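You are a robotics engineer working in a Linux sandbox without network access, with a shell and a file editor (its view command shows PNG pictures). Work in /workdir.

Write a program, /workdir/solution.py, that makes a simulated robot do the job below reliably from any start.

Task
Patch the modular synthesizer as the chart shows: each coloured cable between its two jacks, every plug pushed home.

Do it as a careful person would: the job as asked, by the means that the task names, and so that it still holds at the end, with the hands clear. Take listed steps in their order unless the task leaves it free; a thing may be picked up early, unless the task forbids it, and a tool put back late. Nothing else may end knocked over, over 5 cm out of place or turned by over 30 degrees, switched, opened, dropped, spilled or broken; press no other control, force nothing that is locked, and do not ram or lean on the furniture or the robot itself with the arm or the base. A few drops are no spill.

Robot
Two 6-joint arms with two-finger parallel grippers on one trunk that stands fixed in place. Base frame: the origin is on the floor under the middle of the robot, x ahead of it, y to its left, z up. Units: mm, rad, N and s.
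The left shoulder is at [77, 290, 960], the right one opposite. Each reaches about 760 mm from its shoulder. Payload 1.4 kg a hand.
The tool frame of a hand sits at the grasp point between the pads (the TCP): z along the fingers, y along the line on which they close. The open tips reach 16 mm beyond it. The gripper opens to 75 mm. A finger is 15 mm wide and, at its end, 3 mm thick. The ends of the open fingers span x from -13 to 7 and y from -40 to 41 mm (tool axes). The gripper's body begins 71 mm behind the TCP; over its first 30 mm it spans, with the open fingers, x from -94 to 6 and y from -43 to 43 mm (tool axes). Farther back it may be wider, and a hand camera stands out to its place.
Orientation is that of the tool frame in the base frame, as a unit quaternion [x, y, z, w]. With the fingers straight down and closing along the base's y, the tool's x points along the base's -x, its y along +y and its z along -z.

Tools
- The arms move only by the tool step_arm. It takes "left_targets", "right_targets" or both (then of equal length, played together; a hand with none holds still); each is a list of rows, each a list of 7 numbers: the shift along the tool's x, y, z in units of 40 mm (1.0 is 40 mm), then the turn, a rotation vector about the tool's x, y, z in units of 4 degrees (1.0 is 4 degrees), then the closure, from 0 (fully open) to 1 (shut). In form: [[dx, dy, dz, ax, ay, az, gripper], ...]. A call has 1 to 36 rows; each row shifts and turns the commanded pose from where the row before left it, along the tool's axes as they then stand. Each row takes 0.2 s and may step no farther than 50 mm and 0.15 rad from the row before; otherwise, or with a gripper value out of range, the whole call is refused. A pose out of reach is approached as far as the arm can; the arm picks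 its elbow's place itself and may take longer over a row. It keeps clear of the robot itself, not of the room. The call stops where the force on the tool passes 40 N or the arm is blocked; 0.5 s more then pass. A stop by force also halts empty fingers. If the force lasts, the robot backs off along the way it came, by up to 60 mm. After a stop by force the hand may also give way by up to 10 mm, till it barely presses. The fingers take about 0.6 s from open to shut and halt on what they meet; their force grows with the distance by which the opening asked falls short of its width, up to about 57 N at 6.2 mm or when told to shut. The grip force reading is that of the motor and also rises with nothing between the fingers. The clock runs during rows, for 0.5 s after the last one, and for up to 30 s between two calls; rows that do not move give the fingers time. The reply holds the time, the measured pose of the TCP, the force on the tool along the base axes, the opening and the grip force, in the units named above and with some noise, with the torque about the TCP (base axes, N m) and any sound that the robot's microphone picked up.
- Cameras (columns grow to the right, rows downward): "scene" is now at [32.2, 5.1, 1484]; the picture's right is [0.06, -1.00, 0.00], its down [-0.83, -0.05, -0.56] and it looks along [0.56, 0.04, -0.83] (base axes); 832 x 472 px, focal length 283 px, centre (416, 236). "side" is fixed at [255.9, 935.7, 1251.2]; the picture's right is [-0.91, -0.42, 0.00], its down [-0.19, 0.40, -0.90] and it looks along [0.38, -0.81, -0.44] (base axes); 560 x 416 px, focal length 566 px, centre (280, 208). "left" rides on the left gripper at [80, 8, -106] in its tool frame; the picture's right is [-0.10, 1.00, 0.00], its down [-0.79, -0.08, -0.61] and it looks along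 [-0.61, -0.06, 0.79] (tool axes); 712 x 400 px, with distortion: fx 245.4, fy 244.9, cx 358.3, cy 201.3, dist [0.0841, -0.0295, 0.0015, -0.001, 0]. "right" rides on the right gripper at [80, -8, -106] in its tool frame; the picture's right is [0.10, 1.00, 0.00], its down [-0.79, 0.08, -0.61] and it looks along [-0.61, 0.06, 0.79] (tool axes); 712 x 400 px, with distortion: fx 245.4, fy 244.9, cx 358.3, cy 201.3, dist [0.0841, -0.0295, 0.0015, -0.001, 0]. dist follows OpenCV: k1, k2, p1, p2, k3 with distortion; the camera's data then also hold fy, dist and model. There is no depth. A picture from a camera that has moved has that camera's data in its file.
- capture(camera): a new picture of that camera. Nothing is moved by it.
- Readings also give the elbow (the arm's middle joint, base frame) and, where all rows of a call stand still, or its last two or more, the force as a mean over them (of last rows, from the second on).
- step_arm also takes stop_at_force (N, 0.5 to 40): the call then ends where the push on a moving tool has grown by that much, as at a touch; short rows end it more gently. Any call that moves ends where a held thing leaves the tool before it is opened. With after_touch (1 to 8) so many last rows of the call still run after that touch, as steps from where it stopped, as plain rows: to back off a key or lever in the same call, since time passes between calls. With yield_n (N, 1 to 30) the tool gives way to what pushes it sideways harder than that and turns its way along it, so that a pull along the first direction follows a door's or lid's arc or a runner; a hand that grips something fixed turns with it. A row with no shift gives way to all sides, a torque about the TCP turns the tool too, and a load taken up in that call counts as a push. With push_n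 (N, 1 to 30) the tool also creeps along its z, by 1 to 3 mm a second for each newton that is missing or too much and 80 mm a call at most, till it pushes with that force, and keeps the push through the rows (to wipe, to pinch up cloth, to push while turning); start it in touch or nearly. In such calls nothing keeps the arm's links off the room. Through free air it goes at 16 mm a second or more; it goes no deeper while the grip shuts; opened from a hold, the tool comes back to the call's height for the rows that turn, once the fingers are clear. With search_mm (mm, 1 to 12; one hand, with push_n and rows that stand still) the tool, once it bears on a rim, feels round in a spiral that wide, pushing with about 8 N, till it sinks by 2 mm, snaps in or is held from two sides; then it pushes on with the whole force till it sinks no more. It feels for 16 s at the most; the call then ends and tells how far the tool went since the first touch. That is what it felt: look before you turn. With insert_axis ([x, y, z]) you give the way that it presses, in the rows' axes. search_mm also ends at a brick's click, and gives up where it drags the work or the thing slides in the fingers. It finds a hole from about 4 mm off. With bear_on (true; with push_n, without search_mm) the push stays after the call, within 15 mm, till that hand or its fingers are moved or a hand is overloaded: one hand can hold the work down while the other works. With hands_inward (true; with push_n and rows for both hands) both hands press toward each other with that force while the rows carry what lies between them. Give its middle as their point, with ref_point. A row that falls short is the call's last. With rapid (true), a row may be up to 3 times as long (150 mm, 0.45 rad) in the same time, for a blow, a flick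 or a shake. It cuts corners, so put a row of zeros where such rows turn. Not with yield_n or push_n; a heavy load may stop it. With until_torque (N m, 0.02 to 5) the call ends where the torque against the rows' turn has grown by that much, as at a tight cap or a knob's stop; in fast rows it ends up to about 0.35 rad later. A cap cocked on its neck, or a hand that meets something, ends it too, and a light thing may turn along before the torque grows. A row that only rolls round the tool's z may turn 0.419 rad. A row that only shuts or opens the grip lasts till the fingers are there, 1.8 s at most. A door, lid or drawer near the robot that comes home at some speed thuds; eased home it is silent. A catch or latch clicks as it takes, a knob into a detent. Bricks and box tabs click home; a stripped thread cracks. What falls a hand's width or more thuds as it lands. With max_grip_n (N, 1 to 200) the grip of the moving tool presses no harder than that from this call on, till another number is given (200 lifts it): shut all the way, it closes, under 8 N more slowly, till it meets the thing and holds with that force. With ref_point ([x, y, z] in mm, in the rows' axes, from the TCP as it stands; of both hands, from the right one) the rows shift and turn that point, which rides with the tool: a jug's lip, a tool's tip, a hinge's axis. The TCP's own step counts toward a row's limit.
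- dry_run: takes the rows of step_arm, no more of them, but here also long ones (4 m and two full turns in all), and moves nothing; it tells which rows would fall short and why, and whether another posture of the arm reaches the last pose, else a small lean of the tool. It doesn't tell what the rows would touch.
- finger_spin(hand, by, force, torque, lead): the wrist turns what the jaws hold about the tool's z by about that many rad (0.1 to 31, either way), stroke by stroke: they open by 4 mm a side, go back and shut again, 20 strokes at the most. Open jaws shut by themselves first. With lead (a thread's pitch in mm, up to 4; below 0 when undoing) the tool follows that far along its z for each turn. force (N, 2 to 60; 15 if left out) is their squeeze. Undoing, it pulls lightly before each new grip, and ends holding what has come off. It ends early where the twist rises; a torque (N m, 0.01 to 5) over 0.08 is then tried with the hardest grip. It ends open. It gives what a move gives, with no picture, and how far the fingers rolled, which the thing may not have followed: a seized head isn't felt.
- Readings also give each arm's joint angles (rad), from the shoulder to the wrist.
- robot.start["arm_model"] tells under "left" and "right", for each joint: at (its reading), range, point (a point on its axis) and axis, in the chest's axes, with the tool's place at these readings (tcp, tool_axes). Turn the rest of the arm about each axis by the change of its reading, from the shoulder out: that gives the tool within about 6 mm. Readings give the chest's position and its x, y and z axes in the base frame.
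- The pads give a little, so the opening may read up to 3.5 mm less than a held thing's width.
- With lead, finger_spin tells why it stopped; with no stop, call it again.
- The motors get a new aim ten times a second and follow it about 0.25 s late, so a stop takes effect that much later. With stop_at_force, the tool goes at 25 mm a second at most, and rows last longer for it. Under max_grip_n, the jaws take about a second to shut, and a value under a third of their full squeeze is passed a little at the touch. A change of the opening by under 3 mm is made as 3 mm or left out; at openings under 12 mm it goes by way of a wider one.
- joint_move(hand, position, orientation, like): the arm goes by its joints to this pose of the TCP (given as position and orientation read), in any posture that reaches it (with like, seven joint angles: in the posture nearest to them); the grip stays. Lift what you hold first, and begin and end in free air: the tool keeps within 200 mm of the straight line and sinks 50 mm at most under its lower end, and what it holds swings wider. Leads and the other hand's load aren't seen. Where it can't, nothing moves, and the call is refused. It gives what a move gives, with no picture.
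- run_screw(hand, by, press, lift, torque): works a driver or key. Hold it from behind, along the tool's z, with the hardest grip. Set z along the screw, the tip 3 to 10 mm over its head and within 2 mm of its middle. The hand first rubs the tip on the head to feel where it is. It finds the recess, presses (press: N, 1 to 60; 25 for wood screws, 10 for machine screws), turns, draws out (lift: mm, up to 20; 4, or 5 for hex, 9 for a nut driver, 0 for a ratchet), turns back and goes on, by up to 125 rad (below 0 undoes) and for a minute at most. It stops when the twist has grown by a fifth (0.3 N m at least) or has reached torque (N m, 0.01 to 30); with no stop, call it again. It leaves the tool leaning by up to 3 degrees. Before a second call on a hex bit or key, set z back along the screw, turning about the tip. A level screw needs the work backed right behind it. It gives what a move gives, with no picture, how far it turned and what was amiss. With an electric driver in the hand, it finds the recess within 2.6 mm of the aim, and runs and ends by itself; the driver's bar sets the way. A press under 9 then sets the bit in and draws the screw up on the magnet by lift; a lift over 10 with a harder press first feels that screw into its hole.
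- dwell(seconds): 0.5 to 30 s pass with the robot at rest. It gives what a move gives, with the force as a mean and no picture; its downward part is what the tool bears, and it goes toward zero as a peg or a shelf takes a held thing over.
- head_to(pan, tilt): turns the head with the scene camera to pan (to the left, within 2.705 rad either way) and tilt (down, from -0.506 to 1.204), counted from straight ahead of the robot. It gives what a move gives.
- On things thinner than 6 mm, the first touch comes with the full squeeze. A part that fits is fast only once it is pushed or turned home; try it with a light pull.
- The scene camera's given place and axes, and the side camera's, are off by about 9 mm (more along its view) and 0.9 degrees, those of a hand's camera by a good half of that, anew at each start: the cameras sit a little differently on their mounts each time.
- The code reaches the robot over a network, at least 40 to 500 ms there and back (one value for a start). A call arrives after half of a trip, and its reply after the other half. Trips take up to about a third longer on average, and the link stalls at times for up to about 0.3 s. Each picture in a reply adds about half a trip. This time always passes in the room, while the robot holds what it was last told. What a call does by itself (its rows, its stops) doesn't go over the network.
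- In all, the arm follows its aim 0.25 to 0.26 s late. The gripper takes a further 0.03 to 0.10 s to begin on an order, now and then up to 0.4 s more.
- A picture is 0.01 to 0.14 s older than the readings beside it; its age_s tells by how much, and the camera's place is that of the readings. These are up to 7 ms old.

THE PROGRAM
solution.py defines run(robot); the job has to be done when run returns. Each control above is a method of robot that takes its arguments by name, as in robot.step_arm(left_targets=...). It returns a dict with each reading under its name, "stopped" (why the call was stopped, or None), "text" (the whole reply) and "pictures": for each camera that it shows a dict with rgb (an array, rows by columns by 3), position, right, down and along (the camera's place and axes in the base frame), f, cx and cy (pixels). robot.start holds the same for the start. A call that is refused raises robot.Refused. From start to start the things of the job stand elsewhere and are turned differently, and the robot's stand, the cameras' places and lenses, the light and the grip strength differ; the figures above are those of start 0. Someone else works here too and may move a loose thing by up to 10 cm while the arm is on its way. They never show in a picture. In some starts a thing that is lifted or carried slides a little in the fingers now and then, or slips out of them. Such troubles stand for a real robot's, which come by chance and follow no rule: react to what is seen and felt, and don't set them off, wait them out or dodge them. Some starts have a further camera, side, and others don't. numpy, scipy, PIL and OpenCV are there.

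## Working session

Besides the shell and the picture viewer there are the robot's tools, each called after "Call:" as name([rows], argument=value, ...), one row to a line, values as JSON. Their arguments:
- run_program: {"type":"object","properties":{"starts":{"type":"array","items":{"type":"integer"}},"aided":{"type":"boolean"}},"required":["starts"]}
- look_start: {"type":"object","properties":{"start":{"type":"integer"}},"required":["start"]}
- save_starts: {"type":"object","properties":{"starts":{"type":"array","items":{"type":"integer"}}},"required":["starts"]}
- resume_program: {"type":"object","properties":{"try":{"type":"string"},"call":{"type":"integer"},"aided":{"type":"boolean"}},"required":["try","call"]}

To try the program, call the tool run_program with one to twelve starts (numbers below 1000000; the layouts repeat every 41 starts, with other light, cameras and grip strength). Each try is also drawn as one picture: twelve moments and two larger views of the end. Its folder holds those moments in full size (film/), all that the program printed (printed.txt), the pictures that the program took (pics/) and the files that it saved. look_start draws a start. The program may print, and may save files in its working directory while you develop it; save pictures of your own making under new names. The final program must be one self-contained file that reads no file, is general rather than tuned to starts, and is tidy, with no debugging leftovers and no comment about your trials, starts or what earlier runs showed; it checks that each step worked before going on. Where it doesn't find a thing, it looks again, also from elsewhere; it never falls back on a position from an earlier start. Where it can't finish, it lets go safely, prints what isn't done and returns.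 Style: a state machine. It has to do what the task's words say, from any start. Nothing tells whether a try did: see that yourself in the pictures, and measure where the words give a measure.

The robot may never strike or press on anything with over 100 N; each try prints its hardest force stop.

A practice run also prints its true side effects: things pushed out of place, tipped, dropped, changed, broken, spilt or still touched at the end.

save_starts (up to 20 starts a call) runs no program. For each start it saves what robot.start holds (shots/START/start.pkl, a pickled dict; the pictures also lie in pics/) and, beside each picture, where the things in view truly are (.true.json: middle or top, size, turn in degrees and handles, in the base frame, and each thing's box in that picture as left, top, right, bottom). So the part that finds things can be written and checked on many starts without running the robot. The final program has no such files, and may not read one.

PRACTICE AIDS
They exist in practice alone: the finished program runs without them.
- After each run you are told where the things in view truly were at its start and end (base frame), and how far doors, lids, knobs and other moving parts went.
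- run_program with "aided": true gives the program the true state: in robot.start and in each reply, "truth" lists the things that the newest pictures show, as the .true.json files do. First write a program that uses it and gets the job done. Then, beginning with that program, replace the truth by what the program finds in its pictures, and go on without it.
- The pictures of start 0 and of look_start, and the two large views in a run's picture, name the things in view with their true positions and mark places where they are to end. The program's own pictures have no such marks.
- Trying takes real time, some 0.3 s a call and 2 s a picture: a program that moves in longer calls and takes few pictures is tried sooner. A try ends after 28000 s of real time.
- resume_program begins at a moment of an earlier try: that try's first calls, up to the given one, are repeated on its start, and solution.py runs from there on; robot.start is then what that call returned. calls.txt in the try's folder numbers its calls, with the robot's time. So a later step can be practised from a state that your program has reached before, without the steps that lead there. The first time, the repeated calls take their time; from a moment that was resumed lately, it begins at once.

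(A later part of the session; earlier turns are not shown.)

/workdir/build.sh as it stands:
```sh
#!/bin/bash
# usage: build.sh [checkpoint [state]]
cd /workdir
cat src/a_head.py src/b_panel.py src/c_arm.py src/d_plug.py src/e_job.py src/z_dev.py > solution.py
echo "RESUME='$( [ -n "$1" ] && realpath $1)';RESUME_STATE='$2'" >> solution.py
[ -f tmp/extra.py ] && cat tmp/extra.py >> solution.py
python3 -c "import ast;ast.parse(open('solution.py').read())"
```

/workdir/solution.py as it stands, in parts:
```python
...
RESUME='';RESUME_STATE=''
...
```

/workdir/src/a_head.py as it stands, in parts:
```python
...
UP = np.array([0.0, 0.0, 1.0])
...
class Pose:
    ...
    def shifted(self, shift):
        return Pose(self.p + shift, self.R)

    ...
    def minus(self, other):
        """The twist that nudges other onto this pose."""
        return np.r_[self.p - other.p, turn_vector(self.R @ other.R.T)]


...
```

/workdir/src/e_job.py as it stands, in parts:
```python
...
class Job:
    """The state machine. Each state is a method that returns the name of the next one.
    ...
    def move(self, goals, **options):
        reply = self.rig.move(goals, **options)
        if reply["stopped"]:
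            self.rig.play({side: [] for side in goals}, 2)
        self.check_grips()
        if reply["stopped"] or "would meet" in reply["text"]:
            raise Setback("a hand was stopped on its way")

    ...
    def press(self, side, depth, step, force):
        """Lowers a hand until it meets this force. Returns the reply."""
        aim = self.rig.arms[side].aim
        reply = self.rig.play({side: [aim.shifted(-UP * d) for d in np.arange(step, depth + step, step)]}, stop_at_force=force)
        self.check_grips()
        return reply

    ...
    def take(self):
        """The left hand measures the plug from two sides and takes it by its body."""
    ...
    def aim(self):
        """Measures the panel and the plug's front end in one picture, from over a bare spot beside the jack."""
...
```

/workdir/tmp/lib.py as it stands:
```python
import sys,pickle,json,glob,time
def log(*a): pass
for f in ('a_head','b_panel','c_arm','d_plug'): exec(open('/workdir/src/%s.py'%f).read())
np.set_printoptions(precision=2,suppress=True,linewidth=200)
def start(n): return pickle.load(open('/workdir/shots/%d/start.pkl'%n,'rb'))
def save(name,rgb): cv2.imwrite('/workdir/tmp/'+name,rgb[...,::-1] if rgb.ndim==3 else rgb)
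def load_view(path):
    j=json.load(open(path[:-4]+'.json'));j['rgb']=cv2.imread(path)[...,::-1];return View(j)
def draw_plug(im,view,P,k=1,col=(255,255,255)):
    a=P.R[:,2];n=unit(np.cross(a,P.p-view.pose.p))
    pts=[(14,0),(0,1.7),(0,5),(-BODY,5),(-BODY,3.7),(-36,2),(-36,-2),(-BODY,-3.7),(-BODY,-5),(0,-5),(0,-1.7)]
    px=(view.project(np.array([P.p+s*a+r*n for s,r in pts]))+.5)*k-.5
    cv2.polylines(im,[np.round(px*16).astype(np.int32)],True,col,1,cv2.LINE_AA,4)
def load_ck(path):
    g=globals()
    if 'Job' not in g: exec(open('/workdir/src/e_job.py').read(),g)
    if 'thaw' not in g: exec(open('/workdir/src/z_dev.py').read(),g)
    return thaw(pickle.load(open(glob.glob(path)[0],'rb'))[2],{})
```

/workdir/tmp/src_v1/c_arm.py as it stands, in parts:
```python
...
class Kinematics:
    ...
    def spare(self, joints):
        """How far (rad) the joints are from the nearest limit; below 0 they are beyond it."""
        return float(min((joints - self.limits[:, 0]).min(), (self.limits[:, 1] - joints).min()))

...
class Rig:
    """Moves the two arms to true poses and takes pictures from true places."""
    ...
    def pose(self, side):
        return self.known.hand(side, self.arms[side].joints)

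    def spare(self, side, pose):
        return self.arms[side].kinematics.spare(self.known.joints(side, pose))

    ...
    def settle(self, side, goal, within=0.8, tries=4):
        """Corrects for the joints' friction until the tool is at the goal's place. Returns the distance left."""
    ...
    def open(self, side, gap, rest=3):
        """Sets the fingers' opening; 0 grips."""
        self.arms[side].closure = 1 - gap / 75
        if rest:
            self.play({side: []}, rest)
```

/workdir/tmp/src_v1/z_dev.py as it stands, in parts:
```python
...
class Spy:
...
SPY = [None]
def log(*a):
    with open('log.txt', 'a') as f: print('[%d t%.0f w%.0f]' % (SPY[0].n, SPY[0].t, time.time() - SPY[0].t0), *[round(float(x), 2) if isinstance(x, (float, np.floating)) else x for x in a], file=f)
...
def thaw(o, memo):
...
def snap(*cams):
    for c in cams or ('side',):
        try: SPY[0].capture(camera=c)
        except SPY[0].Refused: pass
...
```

View /workdir/tmp/a.png

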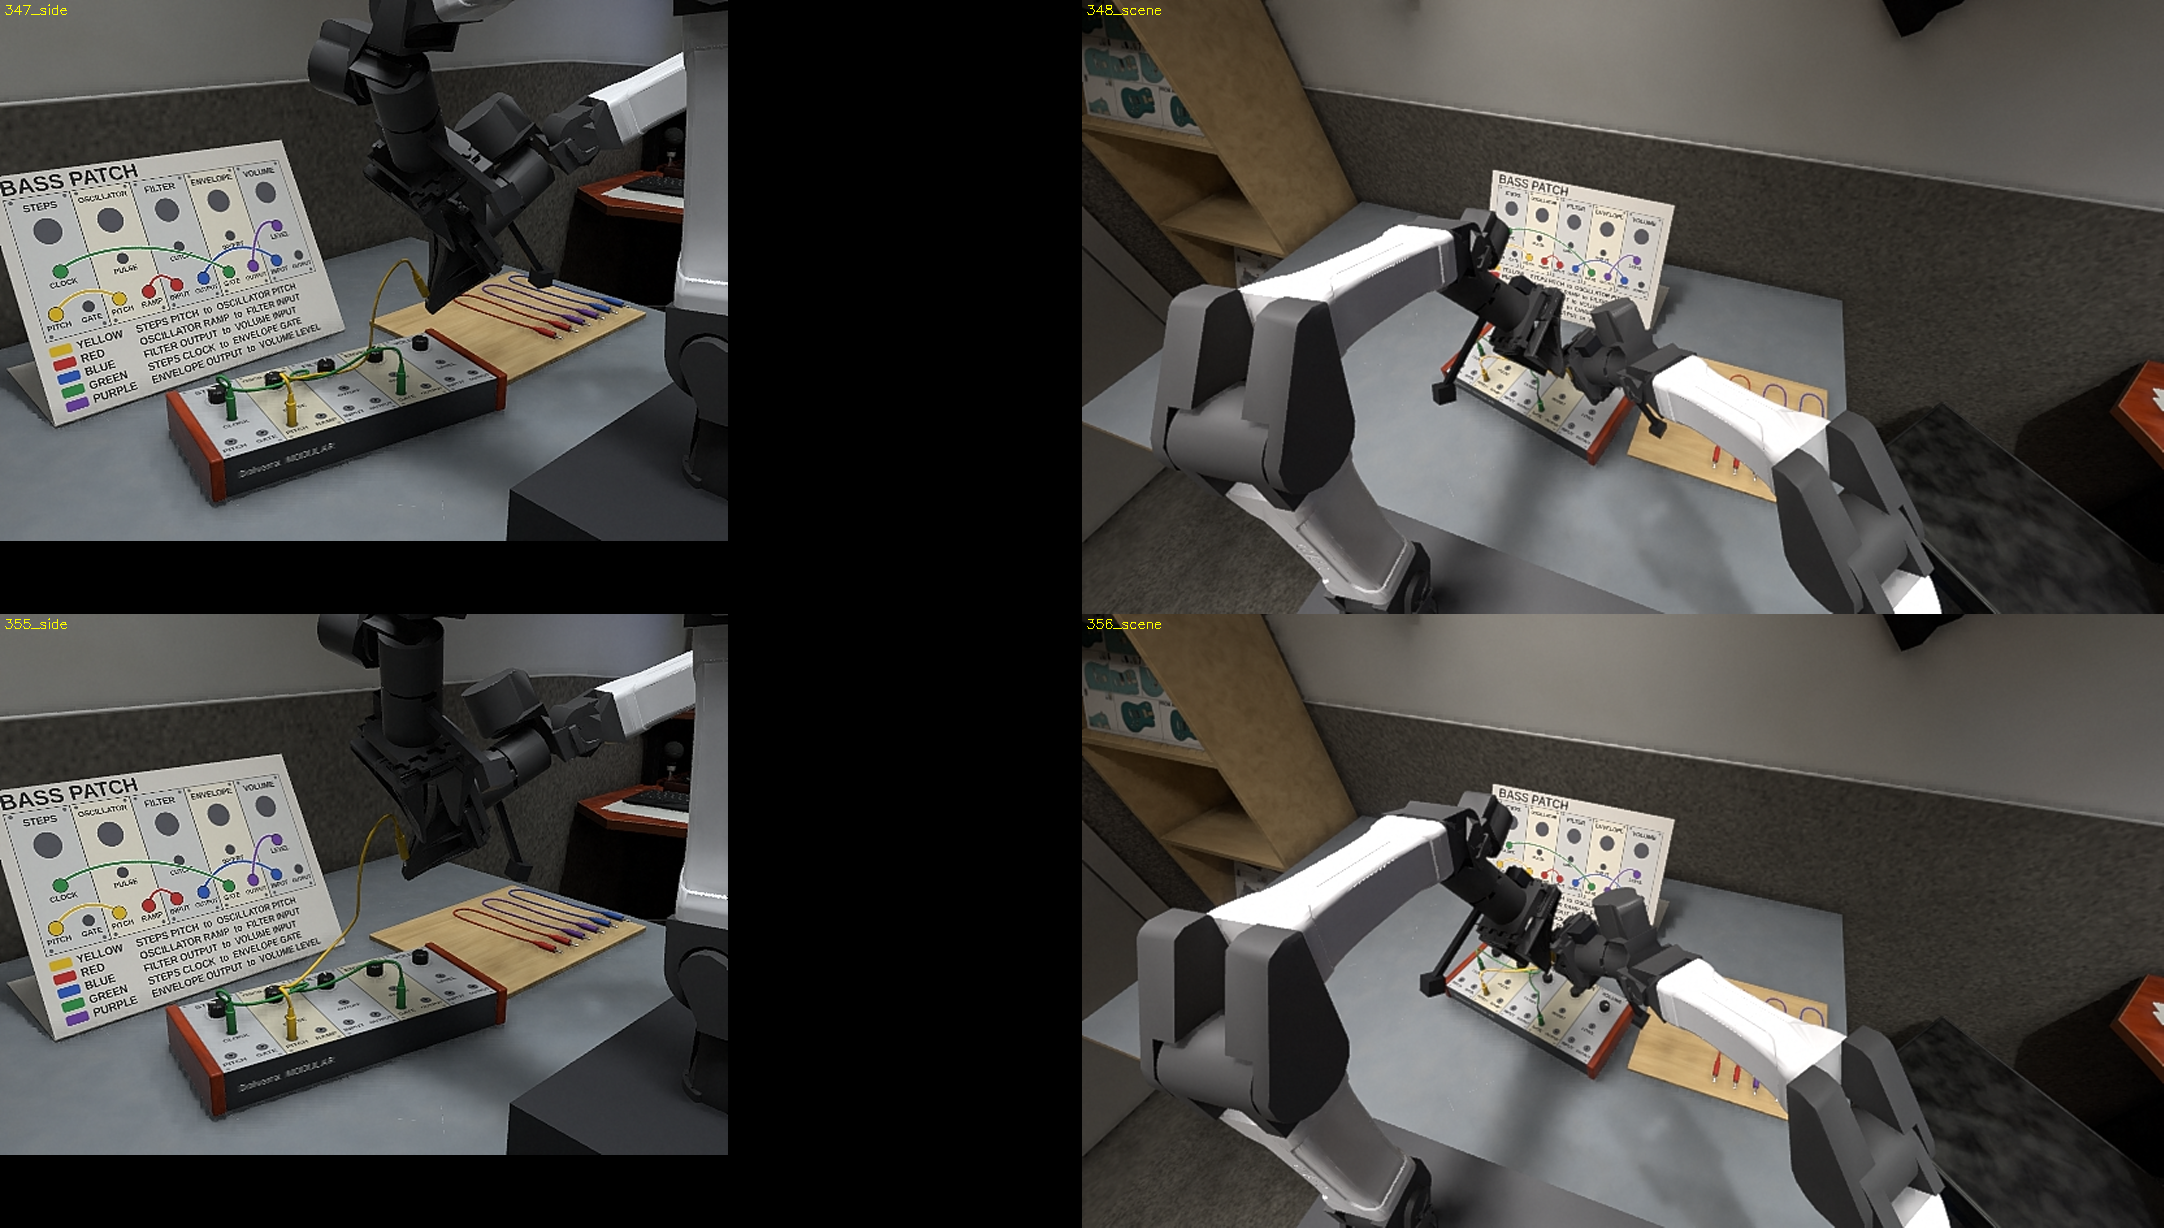

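```bash
cd /workdir && for s in runs/031_start* runs/032_start*; do echo == $s; grep -E '\] (close|caught|hanging) |SETBACK (take|catch)|FAULT' $s/log.txt | sed -E 's/ w[0-9]+\]/]/; s/ +/ /g; s/array//g' | grep -vE "hanging " | cut -c1-120 | awk '/close/{printf "%s\n",$0;next}{print}' ; done | awk '/caught/{printf " c%s", $4; next} {printf "\n%s", $0}' | grep -vE "FAULT" | cut -c1-140
```

```text
== runs/031_start2071
[71 t145] close 0.83 [-0.03 0.18 0.17] [-1. -0. -0.09] [0.71 0.71 0. ] c2.2
[186 t313] close 0.83 [ 0.44 0.85 -1.31] [-1. 0. 0.03] [ 0.71 0.71 -0.05] c7.4 c2.2
[290 t473] close 0.85 [ 0.17 -0.3 0.18] [-1. 0. 0.03] [ 0.71 0.71 -0.01] c7.7 c2.2
[389 t622] close 0.98 [ 0.78 0.12 -1.86] [-1. -0. -0.09] [ 0.71 0.71 -0.02] c8.2 c2.2
[485 t770] close 0.89 [-0.07 2.31 1.95] [-1. 0. 0.03] [ 0.71 0.71 -0.03] c8.2 c2.2
== runs/031_start220
[75 t150] close 0.9 [ 0.13 -0.9 3.01] [-1. -0. -0.09] [0.71 0.71 0. ] c2.4
[169 t306] close 0.81 [ 0.09 -0.96 2.86] [-1. -0. -0.09] [ 0.71 0.71 -0.03] c2.4
[278 t471] close 0.69 [-0.24 -1.48 3.41] [-1. -0. -0.09] [0.5 0.86 0.06] c2.0
[383 t630] close 0.99 [ 0.37 -0.65 -0.68] [-1. 0. 0.03] [ 0.71 0.71 -0.05] c2.4
[472 t773] close 0.99 [ 0.84 0.28 -1.02] [-1. 0. 0.03] [ 0.71 0.71 -0.05] c2.4
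== runs/031_start3097
[76 t154] close 0.92 [0.13 0.4 0.31] [-1. 0. 0.03] [ 0.71 0.71 -0. ] c2.2
[172 t308] close 0.73 [-0.21 0.08 2.16] [-1. -0. -0.09] [ 0.71 0.71 -0. ] c2.0
[263 t459] close 0.84 [-0.09 0.1 3.45] [-1. -0. -0.09] [ 0.71 0.71 -0. ] c2.0
[358 t615] close 0.95 [-0.12 0.28 -0.03] [-1. 0. 0.03] [ 0.71 0.71 -0.01] c2.2
[467 t782] close 0.82 [-0.08 0.48 0.55] [-1. -0. -0.09] [0.71 0.71 0.01] c2.1
== runs/031_start5026
[74 t164] close 0.87 [ 0.09 0.41 -0.88] [-1. 0. 0.03] [ 0.71 0.71 -0.01] c2.1
[164 t331] close 0.65 [ 0.11 1.66 -0.42] [-1. -0. -0.09] [0.71 0.71 0.02] c2.1
[278 t535] close 0.71 [ 0.23 -1.66 0.39] [-1. -0. -0.09] [0.97 0.26 0.03] c2.1
[385 t722] close 0.96 [ 0.44 0.42 -2.19] [-1. 0. 0.03] [ 0.71 0.71 -0.05] c8.4 c2.1
[488 t901] close 0.89 [ 0.2 0.4 -1.58] [-1. 0. 0.03] [ 0.71 0.71 -0.02] c6.9 c2.1
== runs/032_start1004
[103 t183] close 0.95 [0.07 0.91 2.61] [-1. 0. 0.03] [ 0.71 0.71 -0. ] c2.1
[330 t506] close 0.82 [-0.15 -0.72 3.58] [-1. -0. -0.09] [ 0.71 0.71 -0.01] c1.9
[397 t608] close 0.78 [ 0.44 -0.46 -2.13] [-0.91 -0. -0.42] [ 0.48 0.68 -0.56] c1.9
== runs/032_start11056
[301 t520] SETBACK take the plug slipped out of the left hand
[326 t565] SETBACK catch the free plug does not hang where it can be taken
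[344 t608] close 0.33 [1.83 1.77 2.97] [-0.91 -0. -0.42] [0.58 0.82 0.04]
[363 t649] close 0.98 [ 0.89 3.47 -2.15] [-0.99 0. 0.14] [ 0.32 0.95 -0.01] c7.6 c2.2
[407 t717] SETBACK take the plug is not seen in the right hand
[415 t729] SETBACK take the plug is not seen in the right hand
[423 t742] SETBACK take the plug is not seen in the right hand
== runs/032_start2071
[97 t171] SETBACK take the plug slipped out of the right hand
[125 t219] close 0.84 [ 0.82 -4.23 0.8 ] [-1. 0. 0.03] [ 0.96 -0.26 0.06] c2.2
[289 t459] close 0.96 [0.42 2.84 1.7 ] [-0.99 0. 0.14] [0.27 0.96 0.03] c8.2 c0.0 c8.3 c2.2
[346 t532] SETBACK take the plug is not seen in the right hand
[354 t543] SETBACK take the plug is not seen in the right hand
[362 t553] SETBACK take the plug is not seen in the right hand
[378 t574] SETBACK take the left hand did not get the plug
[411 t632] SETBACK catch the free plug does not hang where it can be taken
[426 t660] SETBACK catch the free plug does not hang where it can be taken
[524 t827] SETBACK catch the free plug does not hang where it can be taken
== runs/032_start220
[89 t167] close 0.78 [-0.07 -1.19 3.39] [-1. -0. -0.09] [0.71 0.71 0.04] c2.4
[132 t229] SETBACK take the plug slipped out of the left hand
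[158 t275] close 0.84 [ 0.19 -0.55 -0.89] [-0.91 -0. -0.42] [ 0.54 0.66 -0.52] c2.0
[243 t405] close 0.42 [-0.34 -1.66 2.84] [-0.91 -0. -0.42] [ 1. 0.01 -0.03] c0.0 c0.0 c0.8 c4.0
[293 t478] close 0.83 [ 0.36 2.86 -0.51] [-1. 0. 0.03] [0.28 0.95 0.17] c8.0 c2.4
== runs/032_start3097
[225 t376] close 0.68 [-0.08 -1. 1.31] [-1. -0. -0.09] [ 0.95 -0.3 0.03] c2.2
[532 t842] close 0.89 [-0.44 -0.07 2.54] [-1. -0. -0.09] [ 0.71 0.71 -0.02] c2.0
[571 t910] close 0.98 [ 0.08 -0.46 -1.83] [-0.91 -0. -0.42] [ 0.49 0.64 -0.59] c2.0
== runs/032_start5026
[94 t200] close 0.8 [ 0.3 0.59 -0.99] [-1. -0. -0.09] [ 0.71 0.71 -0. ] c2.1
[254 t487] close 0.97 [ 0.36 0.18 -1.33] [-1. 0. 0.03] [0.27 0.96 0.01] c1.9
== runs/032_start7036
[269 t412] close 0.71 [-0.48 -4.67 3.46] [-1. -0. -0.09] [ 1. -0.04 -0.01] c2.2
[551 t812] close 0.82 [ 0.51 -3.34 3.02] [-0.99 0. 0.14] [ 0.98 -0.19 0.08] c1.9
[583 t862] SETBACK take the plug is not seen in the right hand
[591 t875] SETBACK take the plug is not seen in the right hand
[599 t887] SETBACK take the plug is not seen in the right hand
[636 t951] SETBACK catch the free plug does not hang where it can be taken
[651 t981] SETBACK catch the free plug does not hang where it can be taken
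[666 t1012] SETBACK catch the free plug does not hang where it can be taken
[681 t1043] SETBACK catch the free plug does not hang where it can be taken
[747 t1168] close 0.94 [ 0.1 -2.69 -2.05] [-1. 0. 0.03] [ 0.94 -0.21 -0.26] c0.0 c8.4 c2.2
== runs/032_start9046
[140 t291] SETBACK take the plug slipped out of the right hand
[361 t692] close 0.65 [ 0.47 -2.27 0.57] [-0.97 -0. -0.26] [ 0.99 -0.13 0.03] c2.2
[972 t1614] SETBACK take the plug slipped out of the right hand
[1000 t1670] close 0.83 [-0.16 0.92 1.24] [-1. 0. 0.03] [0.5 0.87 0.03] c2.2
[1032 t1730] SETBACK take a hand was stopped on its way
```

```bash
cd /workdir && for s in 2071 7036 11056; do grep -B1 "does not hang" runs/032_start$s/log.txt | grep hanging | sed -E 's/ w[0-9]+\]/]/; s/ +/ /g; s/array//g' | cut -c1-260; done; ls runs/032_start2071 | grep -E "p_4(0|1|2).*side.png"; ls runs/032_start7036 | grep -E "p_6(2|3|4|5|6|7).*side.png"; ls runs/032_start11056 | grep -E "p_3(1|2).*side.png"
```

```text
[411 t632] hanging [(([ 538.85, -24.38, 1018.7 ]), ([ 0.37, 0.71, -0.6 ]), 0.82), (([ 539. , -23.84, 1017.3 ]), ([ 0.45, 0.74, -0.51]), 0.76), (([ 538.19, -30.19, 1020.46]), ([ 0.38, 0.69, -0.61]), 0.64), (([ 517.96, -36.61, 1071.37]), ([-0.09, 0.66, 0.74]), 0
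[426 t660] hanging [(([ 569.14, 14.34, 1079.96]), ([ 0.64, 0.51, -0.58]), 0.85), (([ 567.46, 6.92, 1079.5 ]), ([ 0.63, 0.49, -0.6 ]), 0.85), (([ 563.84, 5.97, 1078.65]), ([ 0.67, 0.51, -0.54]), 0.81), (([ 548.03, -5.17, 1096.81]), ([-0.63, -0.55, 0.54]), 0.65)
[524 t827] hanging [(([ 513.15, -46.3 , 1108.62]), ([-0.55, -0.78, -0.3 ]), 0.52)]
[636 t951] hanging [(([ 545.76, -13.3 , 1006.98]), ([ 0.71, 0.52, -0.47]), 0.88), (([ 538.17, -16.27, 1012.16]), ([ 0.55, 0.75, -0.36]), 0.77), (([ 544.48, -13.86, 1007.97]), ([ 0.67, 0.56, -0.49]), 0.63), (([ 509.36, -39.13, 1028.62]), ([-0.22, -0.65, -0.73])
[651 t981] hanging [(([ 558.21, -13.61, 1089.09]), ([-0.05, 0.97, 0.24]), 0.66), (([ 565.41, -26.98, 1082.15]), ([ 0.58, -0.66, -0.47]), 0.54), (([ 569.28, -2.4 , 1092.46]), ([0.59, 0.79, 0.12]), 0.53), (([ 579.53, -7.14, 1088.47]), ([ 0.94, 0.34, -0.01]), 0.5
[666 t1012] hanging [(([ 543.03, -17.57, 1007.76]), ([ 0.74, 0.49, -0.47]), 0.87), (([ 541.99, -18.35, 1008.54]), ([ 0.72, 0.49, -0.49]), 0.86), (([ 542.89, -17.94, 1007.62]), ([ 0.71, 0.52, -0.47]), 0.81), (([ 523.23, -34.45, 1019.77]), ([-0.65, -0.67, 0.37])
[681 t1043] hanging [(([ 560.48, -14.03, 1087.64]), ([0.06, 0.98, 0.17]), 0.62), (([ 573.99, -10.83, 1086.33]), ([ 0.96, 0.19, -0.21]), 0.6), (([ 564.81, -23.47, 1082.72]), ([ 0.41, -0.78, -0.47]), 0.58), (([ 553.23, -27.57, 1088.02]), ([-0.73, -0.64, 0.22]), 
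[326 t565] hanging [(([546.23, -16.83, 979.99]), ([ 0.48, 0.25, -0.84]), 0.99), (([546.14, -17.32, 980.32]), ([ 0.55, 0.25, -0.8 ]), 0.9), (([545.94, -18.89, 980.23]), ([ 0.5 , 0.07, -0.87]), 0.87), (([544.68, -22.18, 981.57]), ([ 0.48, 0.07, -0.87]), 0.78)]
p_404_side.png
p_412_side.png
p_419_side.png
p_427_side.png
p_629_side.png
p_637_side.png
p_644_side.png
p_652_side.png
p_659_side.png
p_667_side.png
p_674_side.png
p_319_side.png
p_327_side.png
```

```bash
cd /workdir && rm -f tmp/extra.py && cat > tmp/extra.py <<'EOF'
def run(robot):
    spy = SPY[0] = Spy(robot)
    spy.n, state, frozen = pickle.load(open(RESUME, 'rb')); job = thaw(frozen, {})
    _p = Rig.play
    def slow(self, paths, rest=0, **kw):
        if 'left' in paths and len(paths['left']) > 1 and self.arms['left'].closure > 0.6:
            for q in paths['left']:
                r = _p(self, {'left': [q]}, 0, **kw); log('step', self.arms['right'].reading.p, self.arms['right'].force, self.arms['left'].force, self.arms['right'].gap); snap('left', 'right')
            return r
        return _p(self, paths, rest, **kw)
    Rig.play = slow
    try: job.take()
    except Setback as e: log('SB', e)
EOF
./build.sh runs/032_start2071/ck_092_take.pk; ls runs/032_start2071/ck_09*
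```

```text
runs/032_start2071/ck_091_decide.pk
runs/032_start2071/ck_091_present.pk
runs/032_start2071/ck_092_take.pk
runs/032_start2071/ck_099_recover.pk
```

Call:
resume_program(try="032_start2071", call=92)

```text
start 2071: the program ran to its end; ended at 175 s after 16 calls; force stops 0; side effects: none; picture: runs/033_start2071/film.png
truly, at the start (base frame, mm): yellow synth cable middle [551.0, 29.0, 751.0]; yellow mini plug middle [440.0, 49.0, 754.0], turned -91.0 degrees; yellow mini plug middle [439.0, 13.0, 754.0], turned -91.0 degrees; red synth cable middle [549.0, -41.0, 751.0]; red mini plug middle [439.0, -21.0, 754.0], turned -91.0 degrees; red mini plug middle [438.0, -57.0, 754.0], turned -91.0 degrees; blue synth cable middle [547.0, -181.0, 751.0]; blue mini plug middle [437.0, -161.0, 754.0], turned -91.0 degrees; blue mini plug middle [436.0, -197.0, 754.0], turned -91.0 degrees; green synth cable middle [552.0, 99.0, 751.0]; green mini plug middle [441.0, 119.0, 754.0], turned -91.0 degrees; green mini plug middle [440.0, 83.0, 754.0], turned -91.0 degrees; purple synth cable middle [548.0, -111.0, 751.0]; purple mini plug middle [438.0, -91.0, 754.0], turned -91.0 degrees; purple mini plug middle [437.0, -127.0, 754.0], turned -91.0 degrees; modular gain knob middle [477.0, 201.0, 796.0], turned to 218.0 degrees (shut 0.0, open 270.0)
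truly, at the end (base frame, mm): yellow synth cable middle [551.0, 29.0, 751.0]; yellow mini plug middle [440.0, 49.0, 754.0], turned -91.0 degrees; yellow mini plug middle [439.0, 13.0, 754.0], turned -91.0 degrees; red synth cable middle [549.0, -41.0, 751.0]; red mini plug middle [439.0, -21.0, 754.0], turned -91.0 degrees; red mini plug middle [438.0, -57.0, 754.0], turned -91.0 degrees; blue synth cable middle [547.0, -181.0, 751.0]; blue mini plug middle [437.0, -161.0, 754.0], turned -91.0 degrees; blue mini plug middle [436.0, -197.0, 754.0], turned -91.0 degrees; green synth cable middle [489.0, 226.0, 813.0]; green mini plug middle [410.0, 300.0, 799.0], turned -24.0 degrees; green mini plug middle [470.0, 80.0, 761.0], turned 22.0 degrees; purple synth cable middle [548.0, -111.0, 751.0]; purple mini plug middle [438.0, -91.0, 754.0], turned -91.0 degrees; purple mini plug middle [437.0, -127.0, 754.0], turned -91.0 degrees; modular gain knob middle [477.0, 201.0, 796.0], turned to 218.0 degrees (shut 0.0, open 270.0)
truly, parts that move: modular gain knob turns from 0 (shut) to 270 (open) degrees: 218 at the start, 218 to 218 on the way, 218 at the end; modular cutoff knob turns from 0 (shut) to 270 (open) degrees: 144 at the start, 144 to 144 on the way, 144 at the end; modular decay knob turns from 0 (shut) to 270 (open) degrees: 181 at the start, 181 to 181 on the way, 181 at the end; modular tune knob turns from 0 (shut) to 270 (open) degrees: 107 at the start, 107 to 107 on the way, 107 at the end
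```

```bash
cd /workdir && cut -c1-200 runs/033_start2071/log.txt; G=0.6 python3 tmp/show.py 33:2071 95 120 4 1.9 - 240,90,470,290
```

```text
[95 t168 w3] take 0.99 [1.18 0.91 7.3 ] [ 2.32 -0.18  0.01]
[96 t169 w3] step [385.3 116.8 934.1] [-0.1  0.2  0.9] [-2.7  0.4  0.4] 1.7
[99 t170 w5] step [385.3 116.7 934.1] [0.9 0.  0.1] [-1.9 -0.7  0.2] 1.7
[102 t172 w7] step [385.3 116.7 934.1] [0.7 0.  0. ] [-2.8 -0.9  0.8] 1.7
[105 t173 w10]    # step_arm {} ['heard: thud', 'stopped in row 1 (right hand): the held thing left the tool; the commanded pose is now the measured one']
[105 t173 w10] step [385.4 116.7 934. ] [-0.3  0.6  0. ] [-2.2 -0.4  0.2] 0.0
[108 t175 w12] SB the plug slipped out of the right hand
9 (1140, 1748, 3)
```

View /workdir/tmp/a.png

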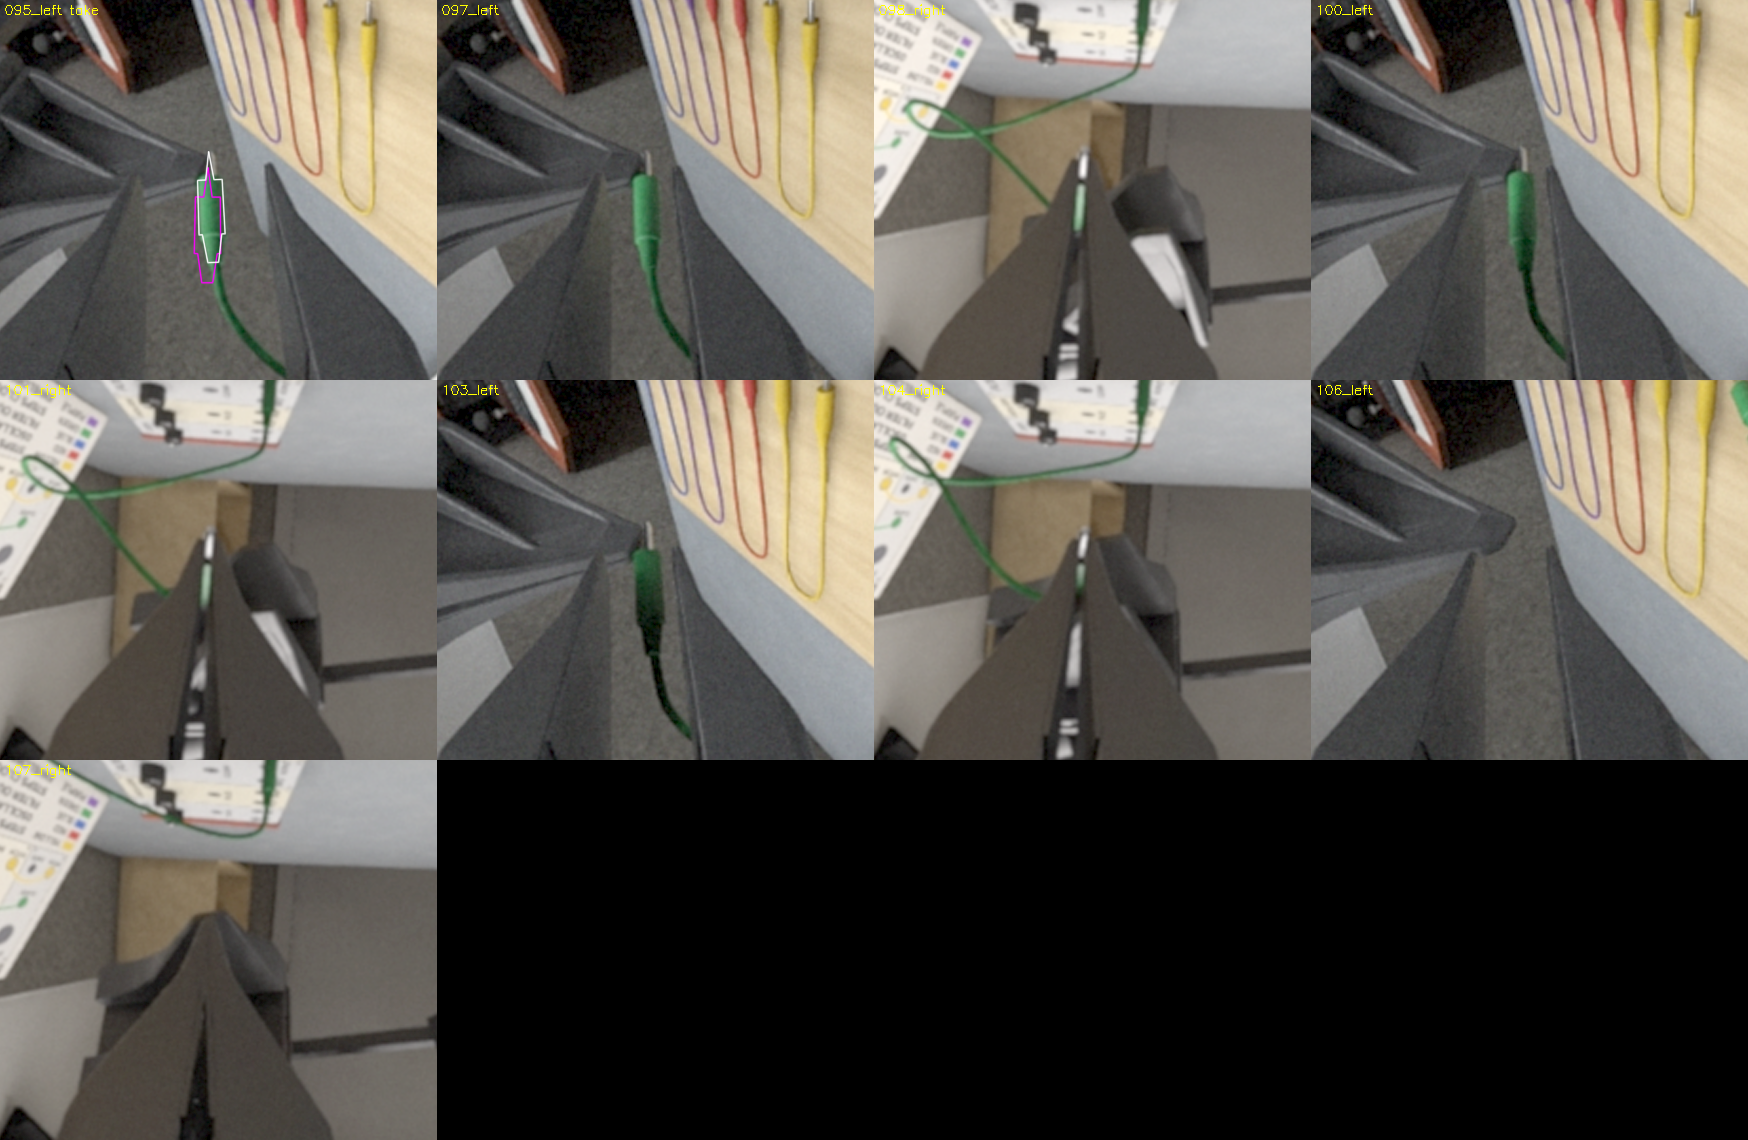

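```bash
cd /workdir && rm -f tmp/extra.py; W=150 bash tmp/L 32 2071 40 75 "gap|====="; python3 - <<'EOF'
import glob,re,numpy as np
for run in ('026','031','032'):
    rows=[]
    for f in glob.glob('/workdir/runs/%s_start*/log.txt'%run):
        for l in open(f):
            m=re.search(r'\] gap (\S+) \[(.*)\]',l)
            if m: rows.append([float(m[1]),*map(float,m[2].split()),int(f.split('start')[1].split('/')[0]),int(l[1:].split()[0])])
    a=np.array(rows); print(run,len(a),'gaps',dict(zip(*np.unique(np.round(a[:,0],1),return_counts=True))))
    p=a[(a[:,0]<4)]
    print(' z pct',np.percentile(p[:,3],[0,2,10,50,90,100]).round(1),' x',np.percentile(p[:,1],[0,2,10,50,90,100]).round(1))
    np.set_printoptions(suppress=True,linewidth=200)
    print(a[(a[:,0]<1.85)|(a[:,3]<-3)])
EOF
```

```text
[49 t100] gap 2.0 [-5.02 2.71 -2.81]
[50 t102] ===== decide green
[50 t102] ===== present green
[51 t106] ===== take green
[58 t114] gaps 8.6 2.0
[60 t117] ===== decide green
[60 t117] ===== pick green
[70 t130] gap 1.7 [-5.08 0.8 -5.64]
[71 t131] ===== decide green
[71 t131] ===== carry green
[75 t138] ===== aim green
026 125 gaps {np.float64(1.6): np.int64(3), np.float64(1.7): np.int64(1), np.float64(1.8): np.int64(1), np.float64(1.9): np.int64(26), np.float64(2.0): np.int64(78), np.float64(2.1): np.int64(1), np.float64(8.4): np.int64(5), np.float64(8.5): np.int64(10)}
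 z pct [-4.  -3.2 -2.6 -1.4 -0.3  0.6]  x [-7.  -6.2 -3.6 -1.9 -0.5  1. ]
[[     2.       -2.        0.07     -3.2   40971.       81.  ]
 [     2.1      -3.58      2.54     -3.09  10260.       51.  ]
 [     1.9      -4.46      2.46     -3.95  10260.      229.  ]
 [     1.6      -2.54      0.78     -2.65    136.       48.  ]
 [     1.6      -5.35      0.82     -1.34    136.      159.  ]
 [     1.8      -4.96      0.45     -1.92    136.      317.  ]
 [     2.       -2.91      1.66     -3.64    865.      142.  ]
 [     2.       -4.1       0.98     -3.01   1359.       48.  ]
 [     1.7      -7.03      1.12     -2.73   1359.      165.  ]
 [     1.6      -6.89     -1.94     -2.13 492019.      401.  ]]
031 26 gaps {np.float64(0.0): np.int64(1), np.float64(1.7): np.int64(1), np.float64(1.9): np.int64(4), np.float64(2.0): np.int64(15), np.float64(8.4): np.int64(3), np.float64(8.5): np.int64(2)}
 z pct [-4.7 -4.3 -3.6 -2.6 -1.3 -1.1]  x [-6.  -5.8 -5.2 -2.9 -1.2 -0.7]
[[   2.     -5.97    3.8    -3.51  220.     49.  ]
 [   2.     -1.99   -0.98   -3.12  220.    445.  ]
 [   2.     -3.72    1.94   -3.55 2071.     47.  ]
 [   8.5    -2.67    1.81   -3.03 2071.    152.  ]
 [   2.     -4.65    1.76   -3.03 2071.    161.  ]
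 [   2.     -1.25    0.     -3.31 2071.    266.  ]
 [   2.     -2.26   -0.5    -3.48 2071.    364.  ]
 [   2.     -3.31    0.01   -3.62 2071.    459.  ]
 [   1.9    -1.15   -1.32   -3.11 5026.    140.  ]
 [   0.     -5.52    1.58   -4.7  5026.    238.  ]
 [   1.7    -5.2     2.46   -3.09 5026.    461.  ]]
032 95 gaps {np.float64(0.0): np.int64(2), np.float64(1.7): np.int64(1), np.float64(1.9): np.int64(32), np.float64(2.0): np.int64(29), np.float64(2.2): np.int64(22), np.float64(8.4): np.int64(3), np.float64(8.5): np.int64(1), np.float64(8.6): np.int64(4), np.float64(8.9): np.int64(1)}
 z pct [-8.7 -5.6 -3.4 -2.1 -0.7  0.1]  x [-6.  -5.  -3.9 -2.1 -0.8  0.4]
[[   1.9    -3.21   -0.17   -3.22 5026.     49.  ]
 [   1.9    -1.88   -0.74   -3.15 5026.     68.  ]
 [   1.9    -2.9    -0.25   -3.18 5026.    179.  ]
 [   1.9    -1.37   -0.83   -3.46 5026.    199.  ]
 [   0.     -4.76   -0.23   -5.65  220.     70.  ]
 [   2.     -1.62    0.41   -3.06  220.    715.  ]
 [   2.2    -2.86   -1.91   -3.17 9046.    940.  ]
 [   0.     -6.04   -1.95   -8.66 1004.     84.  ]
 [   1.7    -5.08    0.8    -5.64 2071.     70.  ]
 [   2.     -4.43    1.72   -3.43 2071.    209.  ]
 [   2.     -1.61    0.05   -3.36 2071.    229.  ]
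 [   8.6    -3.52   -0.87   -7.59 2071.    451.  ]
 [   8.6    -4.25   -2.41   -3.78 2071.    467.  ]
 [   8.6    -2.24   -2.7    -3.16 2071.    485.  ]
 [   2.2    -2.47   -2.42   -5.18 2071.    501.  ]
 [   2.     -3.18    3.6    -3.53 2071.    547.  ]
 [   8.5    -4.36    1.     -3.76 2071.    568.  ]
 [   2.     -3.62   -1.07   -3.34 2071.    599.  ]
 [   8.6    -3.93    0.17   -3.05 2071.    617.  ]
 [   2.     -2.29   -0.62   -4.04 2071.    626.  ]
 [   2.     -4.02    0.19   -4.04 2071.    741.  ]
 [   2.     -3.2    -0.07   -3.08 2071.    803.  ]
 [   2.     -2.65   -1.06   -3.33 2071.    824.  ]]
```

```bash
cd /workdir && cat > tmp/extra.py <<'EOF'
def close_on(self, goal):
    self.move({"right": goal.shifted(UP * 16)}, rest=1)
    self.rig.settle("right", goal.shifted(UP * 10), 1.2)
    log('before', self.rig.pose("right").p - goal.p, self.rig.arms['right'].force)
    for k in range(3):
        self.press("right", 27, 3, 6); log('pressed', self.rig.pose("right").p - goal.p, self.rig.arms['right'].force, self.rig.arms['right'].aim.p-self.rig.arms['right'].reading.p); snap('right')
    raise SystemExit
Job.close_on = close_on
_run = run
def run(robot):
    try: _run(robot)
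    except SystemExit: pass
EOF
ls runs/032_start220/ck_0[56]*pick* runs/032_start1004/ck_0[678]*pick*; ./build.sh runs/032_start2071/ck_060_pick.pk
```

```text
runs/032_start1004/ck_076_pick.pk
runs/032_start220/ck_060_pick.pk
```

Call:
resume_program(try="032_start2071", call=60)

```text
start 2071: the program ran to its end; ended at 131 s after 13 calls; force stops 0; side effects: modular board is still touched; modular green a is still touched; modular green cable is still touched; picture: runs/034_start2071/film.png
truly, at the start (base frame, mm): yellow synth cable middle [551.0, 29.0, 751.0]; yellow mini plug middle [440.0, 49.0, 754.0], turned -91.0 degrees; yellow mini plug middle [439.0, 13.0, 754.0], turned -91.0 degrees; red synth cable middle [549.0, -41.0, 751.0]; red mini plug middle [439.0, -21.0, 754.0], turned -91.0 degrees; red mini plug middle [438.0, -57.0, 754.0], turned -91.0 degrees; blue synth cable middle [547.0, -181.0, 751.0]; blue mini plug middle [437.0, -161.0, 754.0], turned -91.0 degrees; blue mini plug middle [436.0, -197.0, 754.0], turned -91.0 degrees; green synth cable middle [552.0, 99.0, 751.0]; green mini plug middle [441.0, 119.0, 754.0], turned -91.0 degrees; green mini plug middle [440.0, 83.0, 754.0], turned -91.0 degrees; purple synth cable middle [548.0, -111.0, 751.0]; purple mini plug middle [438.0, -91.0, 754.0], turned -91.0 degrees; purple mini plug middle [437.0, -127.0, 754.0], turned -91.0 degrees; modular gain knob middle [477.0, 201.0, 796.0], turned to 218.0 degrees (shut 0.0, open 270.0)
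truly, at the end (base frame, mm): yellow synth cable middle [551.0, 29.0, 751.0]; yellow mini plug middle [440.0, 49.0, 754.0], turned -91.0 degrees; yellow mini plug middle [439.0, 13.0, 754.0], turned -91.0 degrees; red synth cable middle [549.0, -41.0, 751.0]; red mini plug middle [439.0, -21.0, 754.0], turned -91.0 degrees; red mini plug middle [438.0, -57.0, 754.0], turned -91.0 degrees; blue synth cable middle [547.0, -181.0, 751.0]; blue mini plug middle [437.0, -161.0, 754.0], turned -91.0 degrees; blue mini plug middle [436.0, -197.0, 754.0], turned -91.0 degrees; green synth cable middle [569.0, 185.0, 797.0]; green mini plug middle [504.0, 192.0, 848.0], turned -23.0 degrees; green mini plug middle [467.0, 99.0, 754.0], turned -57.0 degrees; purple synth cable middle [548.0, -111.0, 751.0]; purple mini plug middle [438.0, -91.0, 754.0], turned -91.0 degrees; purple mini plug middle [437.0, -127.0, 754.0], turned -91.0 degrees; modular gain knob middle [477.0, 201.0, 796.0], turned to 218.0 degrees (shut 0.0, open 270.0)
truly, parts that move: modular gain knob turns from 0 (shut) to 270 (open) degrees: 218 at the start, 218 to 218 on the way, 218 at the end; modular cutoff knob turns from 0 (shut) to 270 (open) degrees: 144 at the start, 144 to 144 on the way, 144 at the end; modular decay knob turns from 0 (shut) to 270 (open) degrees: 181 at the start, 181 to 181 on the way, 181 at the end; modular tune knob turns from 0 (shut) to 270 (open) degrees: 107 at the start, 107 to 107 on the way, 107 at the end
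```

```bash
cd /workdir && cut -c1-200 runs/034_start2071/log.txt;  G=0.7 python3 tmp/show.py 34:2071 61 120 4 1.9 - 240,90,470,290; ./build.sh runs/032_start1004/ck_076_pick.pk
```

```text
[60 t0 w0] ===== pick green
[62 t120 w4]    lying [464.28 103.1  754.  ] -147.76 0.98 True
[62 t120 w4]    lying [505.33 134.74 754.  ] -151.72 0.52 True
[62 t120 w4]    lying [571.54 175.44 754.01] -156.78 0.47 False
[67 t126 w9] before [ 4.38  5.08 15.97] [-2.3 -4.5  0.9]
[68 t128 w11] pressed [-0.21  1.04  2.81] [2.2 1.1 5. ] [2.22 1.18 0.05]
[70 t129 w13] pressed [1.4  1.96 3.16] [-0.3  0.2  2. ] [ 0.62  0.28 -0.35]
[72 t130 w15] pressed [2.1  2.48 3.35] [0.9 2.4 2.9] [-0.08 -0.22 -0.55]
4 (380, 1748, 3)
```

Call:
resume_program(try="032_start1004", call=76)

```text
start 1004: the program ran to its end; ended at 149 s after 12 calls; force stops 0; side effects: modular green b is still touched; modular green cable is still touched; picture: runs/035_start1004/film.png
truly, at the start (base frame, mm): yellow synth cable middle [478.0, 45.0, 751.0]; yellow mini plug middle [366.0, 52.0, 754.0], turned -84.0 degrees; yellow mini plug middle [370.0, 16.0, 754.0], turned -84.0 degrees; red synth cable middle [485.0, -25.0, 751.0]; red mini plug middle [373.0, -18.0, 754.0], turned -84.0 degrees; red mini plug middle [377.0, -54.0, 754.0], turned -84.0 degrees; blue synth cable middle [499.0, -164.0, 751.0]; blue mini plug middle [387.0, -157.0, 754.0], turned -84.0 degrees; blue mini plug middle [391.0, -193.0, 754.0], turned -84.0 degrees; green synth cable middle [472.0, 114.0, 751.0]; green mini plug middle [359.0, 121.0, 754.0], turned -84.0 degrees; green mini plug middle [363.0, 86.0, 754.0], turned -84.0 degrees; purple synth cable middle [492.0, -94.0, 751.0]; purple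 mini plug middle [380.0, -88.0, 754.0], turned -84.0 degrees; purple mini plug middle [384.0, -123.0, 754.0], turned -84.0 degrees; cable board middle [459.0, -27.0, 744.0], turned -84.0 degrees
truly, at the end (base frame, mm): yellow synth cable middle [478.0, 45.0, 751.0]; yellow mini plug middle [366.0, 52.0, 754.0], turned -84.0 degrees; yellow mini plug middle [370.0, 16.0, 754.0], turned -84.0 degrees; red synth cable middle [485.0, -25.0, 751.0]; red mini plug middle [373.0, -18.0, 754.0], turned -84.0 degrees; red mini plug middle [377.0, -54.0, 754.0], turned -84.0 degrees; blue synth cable middle [499.0, -164.0, 751.0]; blue mini plug middle [387.0, -157.0, 754.0], turned -84.0 degrees; blue mini plug middle [391.0, -193.0, 754.0], turned -84.0 degrees; green synth cable middle [470.0, 204.0, 805.0]; green mini plug middle [360.0, 148.0, 745.0], turned 114.0 degrees; green mini plug middle [421.0, 231.0, 853.0], turned -3.0 degrees; purple synth cable middle [492.0, -94.0, 751.0]; purple mini plug middle [380.0, -88.0, 754.0], turned -84.0 degrees; purple mini plug middle [384.0, -123.0, 754.0], turned -84.0 degrees; modular gain knob middle [521.0, 233.0, 796.0], turned to 218.0 degrees (shut 0.0, open 270.0)
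truly, parts that move: modular decay knob turns from 0 (shut) to 270 (open) degrees: 181 at the start, 181 to 181 on the way, 181 at the end; modular tune knob turns from 0 (shut) to 270 (open) degrees: 107 at the start, 107 to 107 on the way, 107 at the end; modular cutoff knob turns from 0 (shut) to 270 (open) degrees: 144 at the start, 144 to 144 on the way, 144 at the end; modular gain knob turns from 0 (shut) to 270 (open) degrees: 218 at the start, 218 to 218 on the way, 218 at the end
```

```bash
cd /workdir && cut -c1-200 runs/035_start1004/log.txt
```

```text
[76 t0 w0] ===== pick green
[78 t140 w4]    lying [346.54 147.2  754.  ] -155.55 0.89 False
[78 t140 w4]    lying [458.82 190.55 754.01] 18.99 0.6 True
[78 t140 w4]    lying [416.51 170.67 753.99] 15.03 0.43 False
[82 t145 w8] before [ 0.49 -0.02 10.54] [-0.6  1.1  1.6]
[83 t146 w9] pressed [ 0.22 -0.33 10.23] [0.9 0.7 3.4] [ 0.29  0.79 -2.15]
[85 t147 w12] pressed [ 1.7   1.1  10.99] [-2.2 -2.6  0.7] [-1.21 -0.61 -2.95]
[87 t149 w13] pressed [ 1.7   1.5  10.76] [-1.5 -3.3  0.2] [-1.21 -1.01 -2.75]
```

```bash
cd /workdir && ls runs/034_start2071/film; python3 - <<'EOF'
import cv2,glob,numpy as np
f=sorted(glob.glob('/workdir/runs/034_start2071/film/*'))
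print(f[-3:])
EOF
```

```text
00_0s.png
01_15s.png
02_30s.png
03_36s.png
04_51s.png
05_64s.png
06_75s.png
07_89s.png
08_100s.png
09_106s.png
10_120s.png
11_131s.png
['/workdir/runs/034_start2071/film/09_106s.png', '/workdir/runs/034_start2071/film/10_120s.png', '/workdir/runs/034_start2071/film/11_131s.png']
```

View /workdir/runs/034_start2071/film.png

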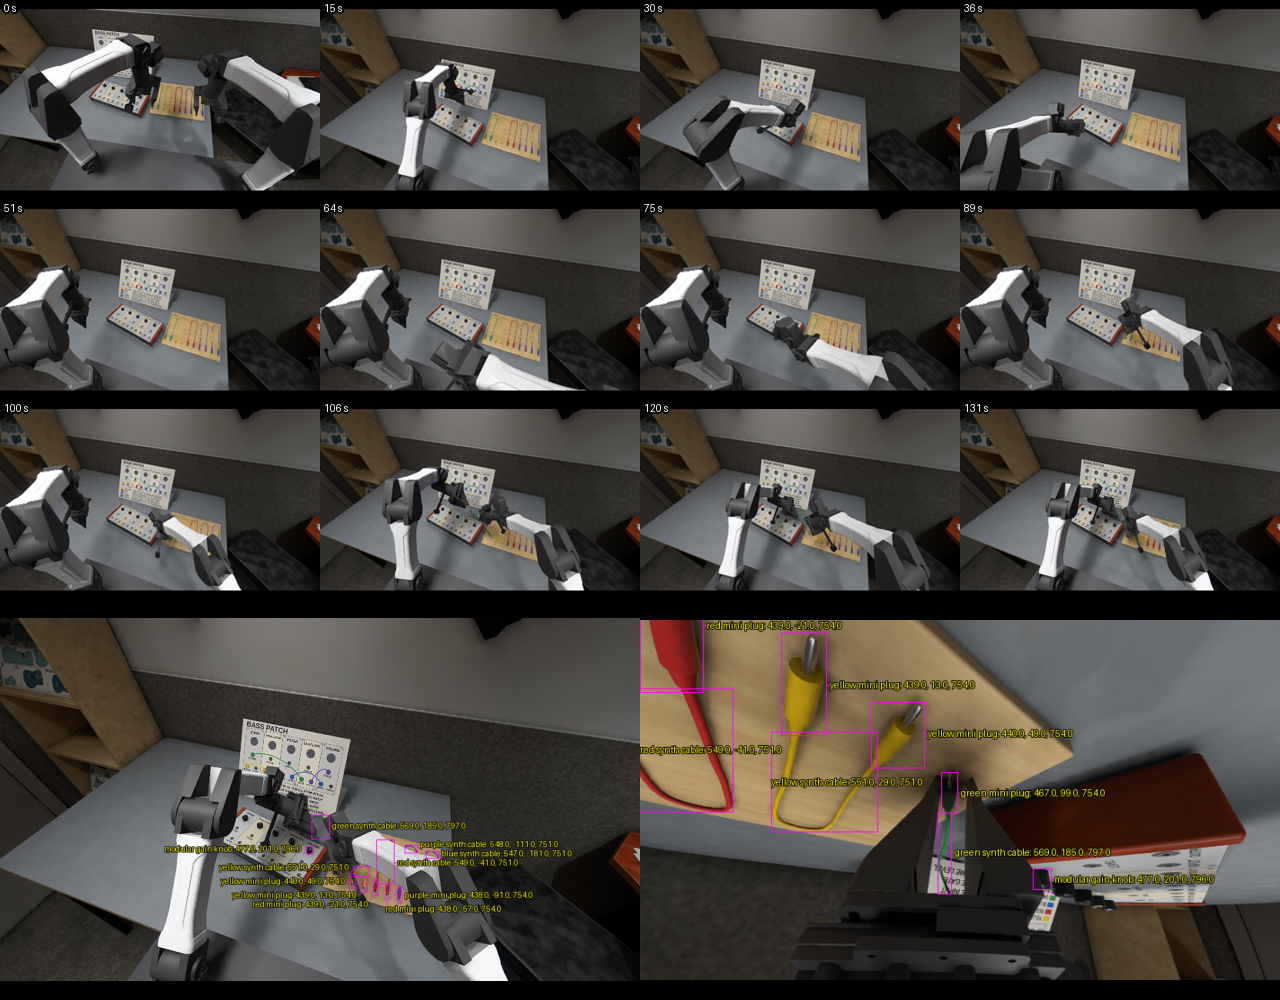

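```bash
cd /workdir && cat >> tmp/extra.py <<'EOF'
VERBOSE=True
_s=Rig.settle
def settle(self,side,goal,within=0.8,tries=4):
    for _ in range(tries):
        log('miss',goal.minus(self.pose(side)),'spare',self.spare(side,goal),'L',self.arms['left'].reading.p,self.arms['left'].force); snap('side','left')
        _s(self,side,goal,within,1)
Rig.settle=settle
EOF
./build.sh runs/032_start2071/ck_060_pick.pk
```

```text
(no output)
```

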